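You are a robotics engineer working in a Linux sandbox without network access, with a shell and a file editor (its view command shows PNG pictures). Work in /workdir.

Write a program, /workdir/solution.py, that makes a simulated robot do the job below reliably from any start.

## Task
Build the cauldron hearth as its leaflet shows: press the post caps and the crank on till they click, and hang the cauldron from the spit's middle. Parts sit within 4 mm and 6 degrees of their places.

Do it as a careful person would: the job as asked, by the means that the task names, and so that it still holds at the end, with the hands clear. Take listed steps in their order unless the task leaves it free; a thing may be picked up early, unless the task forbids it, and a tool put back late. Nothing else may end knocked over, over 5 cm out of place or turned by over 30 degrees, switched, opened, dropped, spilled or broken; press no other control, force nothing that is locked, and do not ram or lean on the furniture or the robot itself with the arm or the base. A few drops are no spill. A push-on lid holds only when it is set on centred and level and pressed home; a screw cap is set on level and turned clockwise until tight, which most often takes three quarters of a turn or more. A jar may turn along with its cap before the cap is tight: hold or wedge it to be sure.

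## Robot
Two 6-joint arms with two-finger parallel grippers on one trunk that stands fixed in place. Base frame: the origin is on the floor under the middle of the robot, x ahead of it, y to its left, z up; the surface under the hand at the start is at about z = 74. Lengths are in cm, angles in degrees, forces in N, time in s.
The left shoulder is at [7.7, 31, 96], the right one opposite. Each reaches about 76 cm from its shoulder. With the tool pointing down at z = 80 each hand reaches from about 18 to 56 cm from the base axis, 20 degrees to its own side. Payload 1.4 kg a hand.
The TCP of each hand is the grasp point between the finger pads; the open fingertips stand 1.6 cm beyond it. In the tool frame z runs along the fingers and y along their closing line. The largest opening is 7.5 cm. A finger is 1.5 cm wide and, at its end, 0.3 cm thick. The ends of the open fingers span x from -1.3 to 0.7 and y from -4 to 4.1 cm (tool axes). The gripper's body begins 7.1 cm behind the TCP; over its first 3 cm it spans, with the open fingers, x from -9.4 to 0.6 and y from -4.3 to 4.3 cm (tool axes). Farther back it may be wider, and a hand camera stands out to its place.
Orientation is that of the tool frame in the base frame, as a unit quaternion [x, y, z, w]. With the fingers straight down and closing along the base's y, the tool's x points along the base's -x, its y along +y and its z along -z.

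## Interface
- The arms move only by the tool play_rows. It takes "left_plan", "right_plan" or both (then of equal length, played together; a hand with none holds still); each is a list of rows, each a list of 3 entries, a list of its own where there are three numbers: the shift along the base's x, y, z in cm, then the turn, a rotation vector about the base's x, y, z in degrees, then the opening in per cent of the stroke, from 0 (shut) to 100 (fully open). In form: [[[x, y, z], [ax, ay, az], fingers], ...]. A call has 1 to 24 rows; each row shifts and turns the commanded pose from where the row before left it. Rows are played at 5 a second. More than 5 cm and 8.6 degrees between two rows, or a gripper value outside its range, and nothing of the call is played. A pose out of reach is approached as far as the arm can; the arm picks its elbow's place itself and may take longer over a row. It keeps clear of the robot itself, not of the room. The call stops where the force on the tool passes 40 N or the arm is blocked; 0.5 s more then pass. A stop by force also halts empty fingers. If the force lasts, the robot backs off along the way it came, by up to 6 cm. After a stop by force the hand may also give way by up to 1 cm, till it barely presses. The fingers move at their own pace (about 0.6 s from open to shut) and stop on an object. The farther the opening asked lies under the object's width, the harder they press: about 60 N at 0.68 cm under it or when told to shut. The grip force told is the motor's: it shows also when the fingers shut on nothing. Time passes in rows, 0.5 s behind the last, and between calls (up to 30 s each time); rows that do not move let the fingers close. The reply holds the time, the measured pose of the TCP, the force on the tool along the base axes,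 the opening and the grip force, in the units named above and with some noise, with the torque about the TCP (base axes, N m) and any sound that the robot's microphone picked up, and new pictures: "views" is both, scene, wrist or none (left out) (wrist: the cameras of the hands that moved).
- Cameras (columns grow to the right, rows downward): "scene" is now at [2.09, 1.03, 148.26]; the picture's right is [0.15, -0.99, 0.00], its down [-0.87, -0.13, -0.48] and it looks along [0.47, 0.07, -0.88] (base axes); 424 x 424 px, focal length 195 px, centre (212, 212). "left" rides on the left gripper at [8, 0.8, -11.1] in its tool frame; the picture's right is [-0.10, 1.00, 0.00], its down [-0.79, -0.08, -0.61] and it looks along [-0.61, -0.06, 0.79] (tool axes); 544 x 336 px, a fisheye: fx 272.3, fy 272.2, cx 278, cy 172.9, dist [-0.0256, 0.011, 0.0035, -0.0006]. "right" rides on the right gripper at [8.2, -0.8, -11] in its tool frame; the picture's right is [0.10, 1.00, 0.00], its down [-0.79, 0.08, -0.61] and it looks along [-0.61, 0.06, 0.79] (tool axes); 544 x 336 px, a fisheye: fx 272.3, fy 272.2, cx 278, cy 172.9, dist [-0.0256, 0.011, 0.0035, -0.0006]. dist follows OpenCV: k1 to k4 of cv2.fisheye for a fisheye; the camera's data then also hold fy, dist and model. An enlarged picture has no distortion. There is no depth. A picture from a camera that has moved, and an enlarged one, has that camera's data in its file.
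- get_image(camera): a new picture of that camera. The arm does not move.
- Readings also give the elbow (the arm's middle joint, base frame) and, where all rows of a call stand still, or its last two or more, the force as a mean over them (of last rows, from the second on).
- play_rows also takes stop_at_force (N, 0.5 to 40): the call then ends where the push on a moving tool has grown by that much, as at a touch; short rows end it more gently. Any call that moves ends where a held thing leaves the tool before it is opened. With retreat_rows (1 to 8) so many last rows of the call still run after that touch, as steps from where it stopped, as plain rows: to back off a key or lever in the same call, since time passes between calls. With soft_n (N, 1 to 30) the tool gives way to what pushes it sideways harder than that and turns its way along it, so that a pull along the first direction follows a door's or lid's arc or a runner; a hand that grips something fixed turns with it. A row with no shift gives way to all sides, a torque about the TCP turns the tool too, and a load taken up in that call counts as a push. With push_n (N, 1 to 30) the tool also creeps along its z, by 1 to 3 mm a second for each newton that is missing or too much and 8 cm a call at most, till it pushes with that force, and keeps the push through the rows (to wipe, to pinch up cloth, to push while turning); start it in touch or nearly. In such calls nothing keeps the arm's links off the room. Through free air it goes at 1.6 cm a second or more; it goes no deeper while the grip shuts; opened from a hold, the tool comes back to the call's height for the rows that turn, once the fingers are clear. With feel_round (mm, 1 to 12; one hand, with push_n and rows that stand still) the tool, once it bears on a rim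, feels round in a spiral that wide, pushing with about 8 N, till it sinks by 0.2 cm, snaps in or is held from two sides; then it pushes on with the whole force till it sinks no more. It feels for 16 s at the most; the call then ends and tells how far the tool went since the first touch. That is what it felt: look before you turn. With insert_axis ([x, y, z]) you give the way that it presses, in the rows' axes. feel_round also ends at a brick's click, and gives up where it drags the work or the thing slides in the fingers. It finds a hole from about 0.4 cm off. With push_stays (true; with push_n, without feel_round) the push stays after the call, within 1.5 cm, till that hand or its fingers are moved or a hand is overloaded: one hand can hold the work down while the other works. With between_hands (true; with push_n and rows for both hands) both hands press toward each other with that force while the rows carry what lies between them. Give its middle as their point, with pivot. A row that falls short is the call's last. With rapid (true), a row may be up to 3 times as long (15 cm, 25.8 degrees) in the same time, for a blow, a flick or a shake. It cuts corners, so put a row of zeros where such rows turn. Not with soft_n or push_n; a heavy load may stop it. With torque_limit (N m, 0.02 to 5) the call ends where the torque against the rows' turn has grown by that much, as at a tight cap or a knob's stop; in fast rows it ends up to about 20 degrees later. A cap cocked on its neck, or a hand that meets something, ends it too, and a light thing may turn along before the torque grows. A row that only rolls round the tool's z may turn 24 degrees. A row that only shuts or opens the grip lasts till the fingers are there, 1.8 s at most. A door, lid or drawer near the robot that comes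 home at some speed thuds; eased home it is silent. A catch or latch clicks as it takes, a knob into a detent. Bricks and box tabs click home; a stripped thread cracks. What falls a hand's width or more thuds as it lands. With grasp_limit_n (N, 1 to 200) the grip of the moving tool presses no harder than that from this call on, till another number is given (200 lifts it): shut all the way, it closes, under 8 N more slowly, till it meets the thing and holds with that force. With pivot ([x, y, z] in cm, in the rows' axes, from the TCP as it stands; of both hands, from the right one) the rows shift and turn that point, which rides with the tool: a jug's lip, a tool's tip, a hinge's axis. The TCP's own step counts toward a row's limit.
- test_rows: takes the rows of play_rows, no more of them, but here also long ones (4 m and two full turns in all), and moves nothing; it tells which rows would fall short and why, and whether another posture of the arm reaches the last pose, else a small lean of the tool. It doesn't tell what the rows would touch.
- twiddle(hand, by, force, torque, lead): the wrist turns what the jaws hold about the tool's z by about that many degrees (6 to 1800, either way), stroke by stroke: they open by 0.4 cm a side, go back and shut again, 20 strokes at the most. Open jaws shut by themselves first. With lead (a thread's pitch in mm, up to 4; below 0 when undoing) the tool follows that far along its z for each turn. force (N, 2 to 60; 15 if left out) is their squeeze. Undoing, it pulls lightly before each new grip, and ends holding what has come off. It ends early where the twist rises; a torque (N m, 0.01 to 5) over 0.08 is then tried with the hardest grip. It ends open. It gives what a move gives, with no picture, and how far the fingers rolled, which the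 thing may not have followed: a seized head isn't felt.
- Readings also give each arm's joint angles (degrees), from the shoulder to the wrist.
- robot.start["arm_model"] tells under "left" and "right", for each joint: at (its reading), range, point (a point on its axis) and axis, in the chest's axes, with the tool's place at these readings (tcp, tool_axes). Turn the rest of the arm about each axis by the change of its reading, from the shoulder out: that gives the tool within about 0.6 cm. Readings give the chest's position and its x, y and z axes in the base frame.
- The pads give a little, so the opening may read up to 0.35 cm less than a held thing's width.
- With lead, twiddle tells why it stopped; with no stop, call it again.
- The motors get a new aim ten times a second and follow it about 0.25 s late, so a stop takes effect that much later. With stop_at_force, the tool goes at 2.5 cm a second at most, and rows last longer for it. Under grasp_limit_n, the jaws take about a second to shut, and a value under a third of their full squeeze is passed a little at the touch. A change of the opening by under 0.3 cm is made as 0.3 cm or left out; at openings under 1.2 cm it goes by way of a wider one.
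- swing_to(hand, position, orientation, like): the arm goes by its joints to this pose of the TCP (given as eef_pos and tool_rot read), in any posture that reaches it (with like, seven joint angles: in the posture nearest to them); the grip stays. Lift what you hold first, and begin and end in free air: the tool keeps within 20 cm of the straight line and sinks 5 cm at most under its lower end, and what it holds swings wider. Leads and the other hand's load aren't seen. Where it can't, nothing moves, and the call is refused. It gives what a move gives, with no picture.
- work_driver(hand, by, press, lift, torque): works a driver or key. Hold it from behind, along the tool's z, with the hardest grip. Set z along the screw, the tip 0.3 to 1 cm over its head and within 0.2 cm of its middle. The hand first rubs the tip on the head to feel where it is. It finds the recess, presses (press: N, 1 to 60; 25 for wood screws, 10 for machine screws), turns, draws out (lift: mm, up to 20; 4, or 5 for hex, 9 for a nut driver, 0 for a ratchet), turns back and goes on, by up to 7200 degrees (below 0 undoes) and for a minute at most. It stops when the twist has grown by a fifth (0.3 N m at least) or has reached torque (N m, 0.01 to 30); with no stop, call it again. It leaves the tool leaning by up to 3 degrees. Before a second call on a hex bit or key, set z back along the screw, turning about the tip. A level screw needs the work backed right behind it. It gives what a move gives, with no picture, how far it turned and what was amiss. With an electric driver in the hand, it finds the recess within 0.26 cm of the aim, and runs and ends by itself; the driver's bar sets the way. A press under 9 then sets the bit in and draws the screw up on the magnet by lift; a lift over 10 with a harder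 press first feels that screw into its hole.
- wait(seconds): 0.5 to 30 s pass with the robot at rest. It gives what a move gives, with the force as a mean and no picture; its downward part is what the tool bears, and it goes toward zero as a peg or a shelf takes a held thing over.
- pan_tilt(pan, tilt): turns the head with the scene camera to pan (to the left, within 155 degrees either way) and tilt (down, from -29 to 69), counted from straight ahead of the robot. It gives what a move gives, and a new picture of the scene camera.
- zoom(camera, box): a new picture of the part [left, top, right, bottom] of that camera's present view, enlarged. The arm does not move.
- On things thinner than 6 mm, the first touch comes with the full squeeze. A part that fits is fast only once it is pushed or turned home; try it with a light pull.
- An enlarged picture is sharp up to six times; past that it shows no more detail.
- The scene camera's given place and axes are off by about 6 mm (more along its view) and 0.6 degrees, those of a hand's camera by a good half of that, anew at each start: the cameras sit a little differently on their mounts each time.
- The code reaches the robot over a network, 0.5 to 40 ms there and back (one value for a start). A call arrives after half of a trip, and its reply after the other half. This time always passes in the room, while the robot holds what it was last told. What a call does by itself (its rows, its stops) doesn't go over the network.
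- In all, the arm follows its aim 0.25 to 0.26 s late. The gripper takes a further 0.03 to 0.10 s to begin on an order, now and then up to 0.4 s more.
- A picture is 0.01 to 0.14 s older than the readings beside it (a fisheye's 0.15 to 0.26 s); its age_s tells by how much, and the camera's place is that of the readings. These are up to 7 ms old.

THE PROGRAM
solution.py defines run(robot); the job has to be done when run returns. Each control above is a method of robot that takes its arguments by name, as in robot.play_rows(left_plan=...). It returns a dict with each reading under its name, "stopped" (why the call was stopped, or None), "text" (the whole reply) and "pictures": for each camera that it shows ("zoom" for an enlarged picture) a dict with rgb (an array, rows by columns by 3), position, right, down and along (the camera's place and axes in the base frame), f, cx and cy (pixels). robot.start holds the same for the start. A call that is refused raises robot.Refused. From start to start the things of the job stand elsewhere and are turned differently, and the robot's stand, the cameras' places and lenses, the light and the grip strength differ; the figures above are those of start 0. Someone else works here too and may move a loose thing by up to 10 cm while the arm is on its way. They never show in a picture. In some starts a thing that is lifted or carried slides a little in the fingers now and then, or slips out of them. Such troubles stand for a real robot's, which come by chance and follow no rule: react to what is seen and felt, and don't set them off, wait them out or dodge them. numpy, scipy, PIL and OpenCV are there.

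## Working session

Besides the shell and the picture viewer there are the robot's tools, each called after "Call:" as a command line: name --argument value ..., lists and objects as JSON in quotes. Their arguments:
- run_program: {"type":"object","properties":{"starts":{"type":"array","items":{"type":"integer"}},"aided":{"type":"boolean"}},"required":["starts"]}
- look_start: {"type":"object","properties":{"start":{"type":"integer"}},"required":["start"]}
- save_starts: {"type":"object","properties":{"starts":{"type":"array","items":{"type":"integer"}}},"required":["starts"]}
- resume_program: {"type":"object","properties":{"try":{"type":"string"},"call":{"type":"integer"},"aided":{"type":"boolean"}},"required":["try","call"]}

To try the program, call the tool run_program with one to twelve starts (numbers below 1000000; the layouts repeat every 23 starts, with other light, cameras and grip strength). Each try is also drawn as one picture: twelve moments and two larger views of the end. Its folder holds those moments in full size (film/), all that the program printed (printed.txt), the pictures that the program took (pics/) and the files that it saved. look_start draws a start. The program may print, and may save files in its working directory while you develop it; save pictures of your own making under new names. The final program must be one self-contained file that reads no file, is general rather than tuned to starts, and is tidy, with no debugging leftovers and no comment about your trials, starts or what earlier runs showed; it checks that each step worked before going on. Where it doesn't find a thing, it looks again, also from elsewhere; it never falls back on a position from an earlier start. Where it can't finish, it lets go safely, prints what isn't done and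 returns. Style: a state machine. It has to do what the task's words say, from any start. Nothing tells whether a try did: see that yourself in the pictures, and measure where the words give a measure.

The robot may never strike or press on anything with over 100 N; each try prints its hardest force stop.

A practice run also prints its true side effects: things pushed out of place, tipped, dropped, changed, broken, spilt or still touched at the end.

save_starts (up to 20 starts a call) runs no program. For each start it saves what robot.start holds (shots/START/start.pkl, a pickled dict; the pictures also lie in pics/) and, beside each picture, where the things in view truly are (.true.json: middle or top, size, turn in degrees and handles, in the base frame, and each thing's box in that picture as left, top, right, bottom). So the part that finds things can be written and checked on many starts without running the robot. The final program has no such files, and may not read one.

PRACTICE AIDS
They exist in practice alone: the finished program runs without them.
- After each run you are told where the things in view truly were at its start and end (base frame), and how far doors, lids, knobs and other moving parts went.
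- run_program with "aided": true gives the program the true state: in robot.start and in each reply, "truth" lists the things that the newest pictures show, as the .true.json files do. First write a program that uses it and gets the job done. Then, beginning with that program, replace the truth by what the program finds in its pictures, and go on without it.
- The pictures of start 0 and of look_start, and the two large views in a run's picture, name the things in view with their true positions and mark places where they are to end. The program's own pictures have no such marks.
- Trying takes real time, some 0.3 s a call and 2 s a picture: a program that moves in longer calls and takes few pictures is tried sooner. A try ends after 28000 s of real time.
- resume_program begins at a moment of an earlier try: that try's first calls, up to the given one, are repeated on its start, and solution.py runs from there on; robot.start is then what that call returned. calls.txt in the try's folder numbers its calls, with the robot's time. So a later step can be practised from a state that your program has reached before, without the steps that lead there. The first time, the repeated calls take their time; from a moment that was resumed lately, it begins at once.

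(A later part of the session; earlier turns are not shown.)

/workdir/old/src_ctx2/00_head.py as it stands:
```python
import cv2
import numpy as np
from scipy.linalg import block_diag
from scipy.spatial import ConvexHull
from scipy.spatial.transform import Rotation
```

Call:
run_program --starts '[7]' --aided true

```text
start 7: the program ran to its end; ended at 33 s after 1302 calls; force stops 0; side effects: none; picture: runs/030_start7/film.png
truly, at the start (base frame, cm): flame light middle [35.6, 22.6, 76.8], turned -166.0 degrees; fire ring middle [37.7, 45.0, 74.7], turned 137.0 degrees; forked post middle [51.1, 32.0, 83.0], turned -90.0 degrees; forked post middle [51.1, 26.2, 83.0], turned 0.0 degrees; spit bar middle [39.8, -28.0, 76.5], turned -90.0 degrees; big spit gear middle [50.3, -21.9, 77.4], turned 180.0 degrees; little spit gear middle [50.3, -16.4, 76.6], turned 180.0 degrees; hook cauldron middle [50.3, 20.0, 79.9], turned -70.0 degrees; fire log middle [29.5, 11.5, 75.6], turned 178.0 degrees; fire log middle [29.5, 2.0, 75.6], turned 178.0 degrees; fire log middle [29.5, -7.5, 75.6], turned 178.0 degrees; little pumpkin middle [24.5, -4.6, 76.3], turned 178.0 degrees; little toadstool middle [34.5, -16.6, 77.4], turned -143.0 degrees; post cap middle [30.6, 21.6, 76.0], turned -85.0 degrees; spit crank middle [42.2, -19.0, 75.7], turned 0.0 degrees; hearth slab middle [43.3, 2.0, 77.2], turned -90.0 degrees
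truly, at the end (base frame, cm): flame light middle [35.6, 22.6, 76.8], turned -166.0 degrees; fire ring middle [37.7, 45.0, 74.7], turned 137.0 degrees; forked post middle [51.1, 32.0, 83.0], turned -90.0 degrees; forked post middle [51.1, 26.2, 83.0], turned 0.0 degrees; spit bar middle [39.8, -28.0, 76.5], turned -90.0 degrees; big spit gear middle [50.3, -21.9, 77.4], turned 180.0 degrees; little spit gear middle [50.3, -16.4, 76.6], turned 180.0 degrees; hook cauldron middle [50.3, 20.0, 79.9], turned -70.0 degrees; fire log middle [29.5, 11.5, 75.6], turned 178.0 degrees; fire log middle [29.5, 2.0, 75.6], turned 178.0 degrees; fire log middle [29.5, -7.5, 75.6], turned 178.0 degrees; little pumpkin middle [24.5, -4.6, 76.3], turned 178.0 degrees; little toadstool middle [34.5, -16.6, 77.4], turned -143.0 degrees; post cap middle [56.4, 34.4, 75.5], turned 12.0 degrees; post cap middle [30.6, 21.6, 76.0], turned -85.0 degrees; spit crank middle [42.2, -19.0, 75.7], turned 0.0 degrees
6037
```

```bash
cd /workdir; ls; wc -l src/*.py; cat dev.sh
```

```text
__pycache__
dev.sh
lab
ls_starts.py
mk.sh
mont.py
o16.py
o19.py
o20.py
old
pics
runs
shots
solution.py
src
start0
v
    10 src/00_head.py
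   263 src/10_geometry.py
   276 src/20_vision.py
    95 src/25_colour.py
   209 src/30_kit.py
   232 src/35_world.py
   151 src/40_kinematics.py
    53 src/45_hand.py
   126 src/50_space.py
   123 src/55_grips.py
   253 src/60_arm.py
   194 src/65_seats.py
    25 src/68_plan.py
   121 src/70_search.py
   410 src/80_job.py
  2541 total
#!/bin/bash
# dev.sh "python dict items"  [extra.py]
cd /workdir; (cat src/*.py lab/dev.py $2; echo "CFG=dict($1)") > solution.py; python3 -m py_compile solution.py
[ctx3] Cauldron geometry: leaflet orientation needs hand-vs-pot pitch >=72 deg w/ belly grip (mirror orientation >=56) -> needs handover (camera hits table otherwise).
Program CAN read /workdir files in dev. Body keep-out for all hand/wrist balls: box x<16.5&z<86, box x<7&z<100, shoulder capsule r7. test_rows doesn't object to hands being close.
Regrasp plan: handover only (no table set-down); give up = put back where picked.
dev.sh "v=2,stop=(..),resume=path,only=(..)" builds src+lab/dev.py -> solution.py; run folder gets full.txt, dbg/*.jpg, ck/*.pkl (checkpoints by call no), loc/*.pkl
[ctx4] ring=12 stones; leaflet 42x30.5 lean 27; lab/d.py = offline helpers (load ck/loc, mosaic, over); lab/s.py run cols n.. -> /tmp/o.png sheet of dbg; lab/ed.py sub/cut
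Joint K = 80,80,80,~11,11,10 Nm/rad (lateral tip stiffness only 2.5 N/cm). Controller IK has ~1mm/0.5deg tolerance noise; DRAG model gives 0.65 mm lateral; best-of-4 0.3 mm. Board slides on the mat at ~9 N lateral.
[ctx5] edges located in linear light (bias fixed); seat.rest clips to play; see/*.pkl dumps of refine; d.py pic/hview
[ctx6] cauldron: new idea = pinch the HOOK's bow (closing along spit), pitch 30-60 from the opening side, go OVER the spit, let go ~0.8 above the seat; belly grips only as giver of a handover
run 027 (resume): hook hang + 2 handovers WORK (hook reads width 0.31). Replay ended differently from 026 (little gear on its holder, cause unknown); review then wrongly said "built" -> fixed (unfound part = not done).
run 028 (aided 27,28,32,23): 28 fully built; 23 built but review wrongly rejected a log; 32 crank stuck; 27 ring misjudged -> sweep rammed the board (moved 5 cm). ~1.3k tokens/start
```

```bash
cd /workdir; cat src/00_head.py src/10_geometry.py src/20_vision.py
```

```text
from functools import cached_property
from itertools import chain

import cv2
import numpy as np
from scipy.linalg import block_diag
from scipy.sparse.csgraph import dijkstra
from scipy.spatial import ConvexHull, cKDTree
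from scipy.spatial.transform import Rotation

# ---------------------------------------------------------------- geometry

EX, EY, EZ = np.eye(3)


def unit(v):
    v = np.asarray(v, float)
    return v / np.maximum(np.linalg.norm(v, axis=-1, keepdims=True), 1e-12)


def turn(axis, degrees):
    return cv2.Rodrigues(unit(axis) * np.radians(degrees))[0]


def rotvec(R):
    return Rotation.from_matrix(R).as_rotvec()


def turn_onto(a, b):
    """The shortest rotation that takes direction a to direction b."""
    a, b = unit(a), unit(b)
    axis = np.cross(a, b)
    if np.linalg.norm(axis) < 1e-9:
        axis = np.cross(a, EX if abs(a[0]) < 0.9 else EY)
    return turn(axis, angle(a, b))


def angle(a, b):
    return float(np.degrees(np.arccos(np.clip(unit(a) @ unit(b), -1, 1))))


def pose(R=np.eye(3), p=(0, 0, 0)):
    """One pose, or a stack of them."""
    T = np.zeros((np.shape(R)[:-2] or np.shape(p)[:-1]) + (4, 4))
    T[..., :3, :3], T[..., :3, 3], T[..., 3, 3] = R, p, 1
    return T


def shift(*p):
    return pose(p=np.ravel(p))


def inverse(T):
    R = T[..., :3, :3].swapaxes(-1, -2)
    return pose(R, -(R @ T[..., :3, 3:])[..., 0])


def carry(T, points):
    """Points moved by one pose, or by each of a stack."""
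    turned = np.asarray(points, float) @ T[..., :3, :3].swapaxes(-1, -2)
    return turned + (T[..., None, :3, 3] if np.ndim(points) > 1 else T[..., :3, 3])


def twist(A, B):
    """Shift (cm) and turn (radians) that take pose B to pose A, in the outer axes."""
    return np.r_[A[:3, 3] - B[:3, 3], rotvec(A[:3, :3] @ B[:3, :3].T)]


def nudge(T, x):
    return pose(cv2.Rodrigues(np.array(x[3:], float))[0] @ T[:3, :3], T[:3, 3] + x[:3])


def gap(A, B):
    """Distance (cm) and angle (degrees) between two poses."""
    x = twist(A, B)
    return float(np.linalg.norm(x[:3])), float(np.degrees(np.linalg.norm(x[3:])))


def spread(cm, degrees, axes=None):
    """Covariance of a pose; either figure may be given for each of the three axes."""
    sigma = np.r_[np.broadcast_to(cm, 3), np.radians(np.broadcast_to(degrees, 3))]
    M = np.kron(np.eye(2), np.eye(3) if axes is None else axes)
    return (M * sigma ** 2) @ M.T


def about(covariance, lever):
    """Covariance of a pose that lies so far from the point about which it may turn."""
    M = np.eye(6)
    M[:3, 3:] = np.cross(np.eye(3), lever).T
    return M @ covariance @ M.T


class Solid:
    """A convex piece of a shape."""

    def __init__(self, points, colour):
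        hull = ConvexHull(points)
        self.colour = colour
        self.points = hull.points[hull.vertices]
        _, first, face = np.unique(np.round(hull.equations, 3) + 0.0, axis=0,
                                   return_index=True, return_inverse=True)
        face = face.ravel()
        self.planes = hull.equations[first]
        self.centre = (self.points.min(0) + self.points.max(0)) / 2
        self.radius = np.linalg.norm(self.points - self.centre, axis=1).max()
        edges = []
        for f, neighbours in enumerate(hull.neighbors):
            for k, g in enumerate(neighbours):
                if f < g and face[f] != face[g]:
                    a, b = hull.points[np.delete(hull.simplices[f], k)]
                    edges += pieces(a, b, hull.equations[f, :3], hull.equations[g, :3])
        self.edges = np.array(edges)
        self.triangles, self.normals = hull.points[hull.simplices], hull.equations[:, :3]


def pieces(a, b, n0, n1):
    """An edge with its two face normals, cut into lengths of 3 cm at most."""
    ends = np.linspace(a, b, int(np.linalg.norm(np.subtract(b, a)) / 3) + 2)
    return [np.array([p, q, n0, n1], float) for p, q in zip(ends, ends[1:])]


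def circle(radius, z=0.0, n=24, centre=(0, 0), phase=0.0):
    a = np.radians(phase) + np.arange(n) * 2 * np.pi / n
    return np.c_[centre[0] + radius * np.cos(a), centre[1] + radius * np.sin(a), np.full(n, z)]


def rectangle(x, y, z, centre=(0, 0)):
    return np.array([[centre[0] + i * x / 2, centre[1] + j * y / 2, z]
                     for i, j in ((1, 1), (-1, 1), (-1, -1), (1, -1))])


def directions(n):
    """Unit vectors spread evenly over the sphere."""
    k = np.arange(n) + 0.5
    z, a = 1 - 2 * k / n, k * np.pi * (3 - 5 ** 0.5)
    return np.c_[np.sqrt(1 - z * z) * np.cos(a), np.sqrt(1 - z * z) * np.sin(a), z]


def box(x, y, z, colour, T=None):
    """A block between the given limits on each axis."""
    corners = [[i, j, k] for i in x for j in y for k in z]
    return Solid(carry(pose() if T is None else T, corners), colour)


def prism(outline, z, colour, T=None):
    """A convex outline in the xy plane, drawn out between two heights."""
    return Solid(carry(pose() if T is None else T, [[*p[:2], k] for p in outline for k in z]), colour)


def band(inner, outer, z, colour, n):
    """A flat ring in n pieces."""
    a, b = circle(inner, 0, n), circle(outer, 0, n)
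    return [prism([a[i - 1], b[i - 1], a[i], b[i]], z, colour) for i in range(n)]


def lathe(profile, colour, T=None, n=24):
    """A body of revolution about z, from (radius, z) pairs."""
    points = np.vstack([circle(r, z, n) if r else [[0, 0, z]] for r, z in profile])
    return Solid(carry(pose() if T is None else T, points), colour)


def ball(radius, height, centre, colour, n=16):
    a = np.linspace(0, np.pi, n // 2 + 1)
    profile = [(round(radius * np.sin(t), 9), height * np.cos(t)) for t in a]
    return lathe(profile, colour, shift(centre), n)


def rod(a, b, radius, colour, n=16):
    d = np.subtract(b, a)
    return lathe([(radius, 0), (radius, np.linalg.norm(d))], colour, pose(turn_onto(EZ, d), a), n)


OUTLINE, RIM, JOINT = range(3)


def mark(points, normal=EZ, kind=RIM, closed=True):
    """Lines on a face: the rim of a hole (listed anticlockwise) or a dark joint."""
    points = list(points)
    ends = zip(points, points[1:] + points[:1] if closed else points[1:])
    return [(e, kind) for a, b in ends for e in pieces(a, b, normal, normal)]


class Shape:
    """Convex pieces and the lines drawn on them."""

    def __init__(self, solids, marks=()):
        self.solids = solids
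        self.points = np.vstack([s.points for s in solids])
        self.centre = (self.points.min(0) + self.points.max(0)) / 2
        self.radius = np.linalg.norm(self.points - self.centre, axis=1).max()
        edges = np.concatenate([s.edges for s in solids])
        middle, n0, n1 = edges[:, :2].mean(1), edges[:, 2], edges[:, 3]
        bare = np.minimum(self.distance(middle + 0.03 * n0 - 0.01 * n1, 0.1),
                          self.distance(middle + 0.03 * n1 - 0.01 * n0, 0.1)) > 0
        self.edges = np.concatenate([edges[bare]] + [e[None] for e, _ in marks])
        self.kind = np.array([OUTLINE] * bare.sum() + [k for _, k in marks])
        self.sharp = (self.edges[:, 2] * self.edges[:, 3]).sum(1) < 0.6

    def surface(self, spacing):
        """Points about evenly spread over the outside, their normals, colours and the area of each."""
        triangles = np.concatenate([s.triangles for s in self.solids])
        normals = np.concatenate([s.normals for s in self.solids])
        colours = np.array([s.colour for s in self.solids for _ in s.normals])
        sides = triangles[:, 1:] - triangles[:, :1]
        total = np.cumsum(np.linalg.norm(np.cross(sides[:, 0], sides[:, 1]), axis=1) / 2)
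        k = np.searchsorted(total, np.arange(0.5, total[-1] / spacing ** 2 - 0.5) * spacing ** 2)
        u = np.outer(np.arange(len(k)), (0.7548777, 0.5698403)) % 1
        u = np.where(u.sum(1, keepdims=True) > 1, 1 - u, u)
        points = triangles[k, 0] + (u[:, :, None] * sides[k]).sum(1)
        bare = self.distance(points + 0.02 * normals[k], 0.1) > 0
        return points[bare], normals[k][bare], colours[k][bare], spacing ** 2

    @cached_property
    def dots(self):
        """Points that stand for the shape in tests of clearance."""
        points, _, _, area = self.surface(0.5)
        return self.surface(max(0.25, np.sqrt(len(points) * area / 3000)))[0]

    def blocks(self, eye, points, margin=0.0):
        """Which sight lines from eye to the points (in the shape's frame) pass through it."""
        length = np.linalg.norm(points - eye, axis=1)
        rays = (points - eye) / length[:, None]
        length = length - 0.04 - 2 * margin
        hit = np.zeros(len(points), bool)
        for s in self.solids:
            to = s.centre - eye
            along = rays @ to
            reach = s.radius + margin
            near = np.flatnonzero(~hit & (to @ to - along ** 2 < reach ** 2) & (along - reach < length))
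            if len(near):
                height = s.planes[:, :3] @ eye + s.planes[:, 3] - margin + 0.01
                slope = rays[near] @ s.planes[:, :3].T
                t = -height / np.where(np.abs(slope) < 1e-9, 1e-9, slope)
                enter = np.where(slope < 0, t, 0).max(1)
                leave = np.where(slope >= 0, t, np.inf).min(1)
                hit[near] = enter < np.minimum(leave, length[near])
        return hit

    def distance(self, points, limit=2.0):
        """About how far each point (in the shape's frame) lies outside it, up to a limit."""
        best = np.full(len(points), limit)
        close = np.flatnonzero(((points - self.centre) ** 2).sum(1) < (self.radius + limit) ** 2)
        for s in self.solids if len(close) else ():
            near = close[((points[close] - s.centre) ** 2).sum(1) < (s.radius + limit) ** 2]
            if len(near):
                d = (points[near] @ s.planes[:, :3].T + s.planes[:, 3]).max(1)
                best[near] = np.minimum(best[near], d)
        return best


class Frame:
    """A pose, perhaps riding on another one, with the shape that sits there."""

    def __init__(self, T, parent=None, shape=None, margin=0.0):
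        self.local, self.parent, self.shape, self.margin = T, parent, shape, margin

    @property
    def T(self):
        return self.local if self.parent is None else self.parent.T @ self.local

    @T.setter
    def T(self, T):
        self.local = T if self.parent is None else inverse(self.parent.T) @ T

    def attach(self, parent):
        T = self.T
        self.parent = parent
        self.T = T

    def rides_on(self, other):
        return self is other or (self.parent is not None and self.parent.rides_on(other))


# ---------------------------------------------------------------- fitting shapes to pictures

# Log colour is split into brightness and two tints; tints count more, as shadows leave them alone.
TINTS = np.array([[1 / 3, 1 / 3, 1 / 3], [1.6, -1.6, 0], [0, 1.3, -1.3]], np.float32)


class View:
    """An enlarged (pinhole) picture, the frame of its camera and the pieces of the robot that may show in it."""

    def __init__(self, source, picture, camera, screens=()):
        self.source, self.camera, self.screens = source, camera, list(screens)
        self.balance = self.doubt = None
        self.rgb = np.asarray(picture["rgb"])
        self.f = picture["f"]
        self.centre = np.array([picture["cx"], picture["cy"]]) - 0.5
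        self.size = np.array(self.rgb.shape[1::-1])
        smooth = cv2.GaussianBlur(self.rgb.astype(np.float32), (0, 0), 0.8)
        self.tone = np.log(smooth + 14) @ TINTS.T

    @cached_property
    def light(self):
        """The picture in linear light, in which blur doesn't shift an edge toward its dark side."""
        return cv2.GaussianBlur((self.rgb / np.float32(255)) ** 2.2, (0, 0), 0.7)

    def project(self, points):
        d = carry(inverse(self.camera.T), points)
        return self.centre + self.f * d[..., :2] / np.maximum(d[..., 2:], 0.5)

    def rays(self, pixels):
        d = np.c_[(np.atleast_2d(pixels) - self.centre) / self.f, np.ones(len(np.atleast_2d(pixels)))]
        return unit(d @ self.camera.T[:3, :3].T)

    def at_height(self, pixels, z):
        eye, d = self.camera.T[:3, 3], self.rays(pixels)
        return eye + d * ((z - eye[2]) / d[:, 2])[:, None]

    def holds(self, pixels, border=0):
        return np.all((pixels >= border) & (pixels <= self.size - 1 - border), axis=-1)

    def sample(self, pixels, image=None):
        grid = pixels.reshape(len(pixels), -1, 2).astype(np.float32)
        out = cv2.remap(self.tone if image is None else image, grid, None, cv2.INTER_LINEAR,
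                        borderMode=cv2.BORDER_REPLICATE)
        return out.reshape(pixels.shape[:-1] + out.shape[2:])

    def hidden(self, points, bodies):
        hit = np.zeros(len(points), bool)
        eye = self.camera.T[:3, 3]
        length = np.linalg.norm(points - eye, axis=1)
        rays = (points - eye) / length[:, None]
        for body in bodies + self.screens:
            T, reach = body.T, body.shape.radius + body.margin
            to = carry(T, body.shape.centre) - eye
            along = rays @ to
            near = np.flatnonzero(~hit & (to @ to - along ** 2 < reach ** 2) & (along - reach < length))
            if len(near):
                back = inverse(T)
                hit[near] = body.shape.blocks(carry(back, eye), carry(back, points[near]), body.margin)
        return hit


class Edges:
    """Points on the edges of a body that a view should show."""

    def __init__(self, view, body, others, most=260):
        self.view, self.body = view, body
        shape, T = body.shape, body.T
        e = shape.edges
        eye = carry(inverse(T), view.camera.T[:3, 3])
        facing = (unit(eye - e[:, 0])[:, None] * e[:, 2:]).sum(2)
        contour = (facing[:, 0] > 0) != (facing[:, 1] > 0)
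        drawn = shape.sharp | (shape.kind != OUTLINE)
        chosen = np.flatnonzero(contour | (drawn & (facing.min(1) > 0.15)))
        ends = view.project(carry(T, e[chosen, :2]))
        length = np.linalg.norm(ends[:, 1] - ends[:, 0], axis=1)
        length *= view.holds(ends, -60).any(1) & (length < 900)
        total = np.cumsum(length)
        self.step = max(3.0, length.sum() / most)
        at = np.arange(self.step / 2, length.sum(), self.step)
        k = np.minimum(np.searchsorted(total, at), len(total) - 1)
        part = ((total[k] - at) / length[k])[:, None]
        index = chosen[k]
        points = e[index, 0] * part + e[index, 1] * (1 - part)
        sight = unit(points - eye)
        outward = unit(e[index, 2] + e[index, 3])
        across = unit(np.cross(sight, e[index, 1] - e[index, 0]))
        across *= np.where(contour[index] & ((across * outward).sum(1) < 0), -1, 1)[:, None]
        smooth = contour[index] & ~shape.sharp[index]
        across[smooth] = unit(outward - sight * (outward * sight).sum(1, keepdims=True))[smooth]
        world = carry(T, points)
        keep = view.holds(view.project(world), 3)
        self.framed = int(keep.sum())
        keep[keep] = ~shape.blocks(eye, points[keep])
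        self.own = int(keep.sum())
        keep[keep] = ~view.hidden(world[keep], [b for b in others if b is not body])
        self.points, self.across = points[keep], across[keep]
        self.kind, self.contour = shape.kind[index][keep], contour[index][keep]
        self.place()

    def __len__(self):
        return len(self.points)

    def place(self):
        """Project the points and the directions across their edges."""
        T = self.body.T
        self.world = carry(T, self.points)
        self.pixels = self.view.project(self.world)
        along = np.cross(self.across @ T[:3, :3].T, unit(self.world - self.view.camera.T[:3, 3]))
        self.tangent = unit(self.view.project(self.world + 0.01 * along) - self.pixels)
        normal = self.tangent[:, ::-1] * [1, -1]
        outward = self.view.project(self.world + 0.01 * self.across @ T[:3, :3].T) - self.pixels
        self.normal = normal * np.sign((normal * outward).sum(1, keepdims=True))

    def profile(self, pixels, reach, image=None):
        """The picture, pixel by pixel across each point's edge."""
        steps = np.arange(-reach, reach + 1)[None, :, None, None]
        side = np.array([-1.5, 0, 1.5])[None, None, :, None]
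        grid = pixels[:, None, None] + steps * self.normal[:, None, None] + side * self.tangent[:, None, None]
        return self.view.sample(grid, image).mean(2)

    def steepest(self, pixels):
        """How far from these pixels the light changes fastest."""
        light, steps = self.profile(pixels, 3, self.view.light), np.arange(-2.5, 3)
        change = (light[:, 5] - light[:, 1]) / (light.mean(1) + 0.003) ** 2
        slope = np.maximum((np.diff(light, axis=1) * change[:, None]).sum(2), 0) ** 2 * np.exp(-steps ** 2 / 24)
        return slope @ steps / (slope.sum(1) + 1e-12)

    def response(self, pixels, reach):
        """How much the picture looks like each point's edge, pixel by pixel across it."""
        tone = self.profile(pixels, reach + 4)
        out = np.linalg.norm(tone[:, 5:-3] - tone[:, 3:-5], axis=2)
        joint = self.kind == JOINT
        if joint.any():
            grey = tone[joint, :, 0]
            middle = (grey[:, 3:-5] + 2 * grey[:, 4:-4] + grey[:, 5:-3]) / 4
            sides = (grey[:, :-8] + grey[:, 1:-7] + grey[:, 7:-1] + grey[:, 8:]) / 4
            out[joint] = 1.5 * np.maximum(sides - middle, 0)
        return out

    def measure(self, reach):
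        """Pick for each point the likeliest edge within reach; note where and how clear it is."""
        r = self.response(self.pixels, reach + 1)
        mid = r[:, 1:-1]
        peak = (mid >= r[:, :-2]) & (mid > r[:, 2:])
        steps = np.arange(-reach, reach + 1)
        worth = peak * mid / (mid + 0.2) * np.exp(-0.5 * (steps / (0.6 * reach)) ** 2)
        k = worth.argmax(1)
        i = np.arange(len(k))
        a, b, c = r[i, k], r[i, k + 1], r[i, k + 2]
        offset = steps[k] + np.clip(0.5 * (a - c) / np.minimum(a - 2 * b + c, -1e-6), -0.5, 0.5)
        offset += self.steepest(self.pixels + offset[:, None] * self.normal) * (self.kind != JOINT)
        self.found = self.pixels + offset[:, None] * self.normal
        self.clear = np.clip((b - 0.035) / 0.09, 0, 1) * (worth[i, k] > 0)
        self.weight = self.clear * worth[i, k] / (worth.sum(1) + 1e-6) * np.where(
            self.contour | (self.kind != OUTLINE), 1.0, 0.4)

    def miss(self):
        return ((self.pixels - self.found) * self.normal).sum(1)

    def pull(self):
        """How each point's miss grows as the point moves in the room."""
        C = self.view.camera.T
        d = carry(inverse(C), self.world)
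        n = self.normal
        g = np.c_[n, -(n * d[:, :2]).sum(1) / d[:, 2]] * (self.view.f / d[:, 2:])
        return g @ C[:3, :3].T

    def support(self):
        """The share of the outline, rims and joints that lies on an edge of the picture."""
        main = self.contour | (self.kind != OUTLINE)
        if main.sum() < 4:
            return 0.0
        distance = np.linalg.norm(self.world.mean(0) - self.view.camera.T[:3, 3])
        within = max(1.3, 0.035 * self.view.f / distance)
        return float((self.clear * np.exp(-0.5 * (self.miss() / within) ** 2))[main].mean())


def support(edges):
    """The support of one body in several views, each counted by how much of it shows there."""
    return float(np.average([e.support() for e in edges], weights=[len(e) + 1e-6 for e in edges]))


class Free:
    """A frame that a fit may move, with the covariance (in its parent's axes) that it has beforehand."""

    def __init__(self, frame, covariance):
        self.frame, self.mean, self.covariance = frame, frame.local.copy(), covariance
        self.axes = np.kron(np.eye(2), np.eye(3) if frame.parent is None else frame.parent.T[:3, :3])
        self.prior = np.linalg.inv(self.axes @ covariance @ self.axes.T)

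    def centre(self):
        return self.mean if self.frame.parent is None else self.frame.parent.T @ self.mean

    def reset(self):
        self.frame.local = self.mean.copy()


def fit(sights, free, others, reaches=(10, 7, 5, 3, 3), most=260):
    """Move the free frames till the bodies' edges lie on those of the pictures.

    sights are (view, body) pairs; others are the bodies that may stand in front.
    Returns the edges of each sight; each Free gets the covariance that is left."""
    size = 6 * len(free)
    edges = []
    for reach in reaches:
        edges = [Edges(view, body, others, most) for view, body in sights]
        seen = [e for e in edges if len(e)]
        for e in seen:
            e.measure(reach)
        for _ in range(3 if free else 0):
            H, b = np.zeros((size, size)), np.zeros(size)
            for i, v in enumerate(free):
                s = slice(6 * i, 6 * i + 6)
                H[s, s] = v.prior
                b[s] = v.prior @ twist(v.frame.T, v.centre())
            for e in seen:
                miss, pull = e.miss(), e.pull()
                J = np.zeros((len(e), size))
                for i, v in enumerate(free):
                    sign = int(e.body.rides_on(v.frame)) - int(e.view.camera.rides_on(v.frame))
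                    if sign:
                        J[:, 6 * i:6 * i + 6] = sign * np.c_[pull, np.cross(e.world - v.frame.T[:3, 3], pull)]
                noise = 0.5 + 0.25 * reach
                w = e.weight / (1 + (miss / (0.2 + 0.3 * reach)) ** 2) ** 2 / noise ** 2 * min(1, e.step / 8)
                H += (J.T * w) @ J
                b += J.T @ (w * miss)
            C = np.linalg.inv(H)
            x = -C @ b
            for i, v in enumerate(free):
                s = slice(6 * i, 6 * i + 6)
                v.frame.T, v.covariance = nudge(v.frame.T, x[s]), v.axes.T @ C[s, s] @ v.axes
            for e in seen:
                e.place()
    return edges


def best_shift(edges, reach, doubt=None):
    """The shift (pixels) within reach that lays all these edges of one view on the picture's."""
    edges = [e for e in edges if len(e)]
    if not edges:
        return np.zeros(2)
    view = edges[0].view
    scale = max(1, int(np.ceil(reach / 9)))
    tone = cv2.GaussianBlur(view.tone, (0, 0), 0.6 * scale)
    du = cv2.Sobel(tone, -1, 1, 0, ksize=1) * scale
    dv = cv2.Sobel(tone, -1, 0, 1, ksize=1) * scale
    steps = np.arange(-9, 10) * scale
    shifts = np.stack(np.meshgrid(steps, steps), -1).reshape(-1, 2)
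    score = np.zeros(len(shifts))
    for e in edges:
        use = e.kind != JOINT
        if use.any():
            grid, n = e.pixels[use, None] + shifts, e.normal[use, None, None]
            a, b = view.sample(grid, du), view.sample(grid, dv)
            across = np.linalg.norm(a * n[..., 0] + b * n[..., 1], axis=2)
            along = np.linalg.norm(a * n[..., 1] - b * n[..., 0], axis=2)
            r = np.maximum(across - along, 0)
            score += e.step * (r / (r + 0.15)).sum(0)
    score *= np.exp(-0.5 * (shifts ** 2).sum(1) / (doubt or 2.0 * reach) ** 2)
    return shifts[score.argmax()].astype(float)


def take_shift(edges, pixels, free):
    """Move one free frame, as its prior likes best, so that these edges shift by so many pixels."""
    e = max(edges, key=len)
    if not len(e):
        return
    C = e.view.camera.T
    point = e.world.mean(0)
    d = carry(inverse(C), point)
    g = np.c_[np.eye(2), -d[:2] / d[2]] * e.view.f / d[2] @ C[:3, :3].T
    J = np.c_[g, np.cross(point - free.frame.T[:3, 3], g)] * (1 if e.body.rides_on(free.frame) else -1)
    P = np.linalg.inv(free.prior)
    free.frame.T = nudge(free.frame.T, P @ J.T @ np.linalg.solve(J @ P @ J.T + np.eye(2), pixels))
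```

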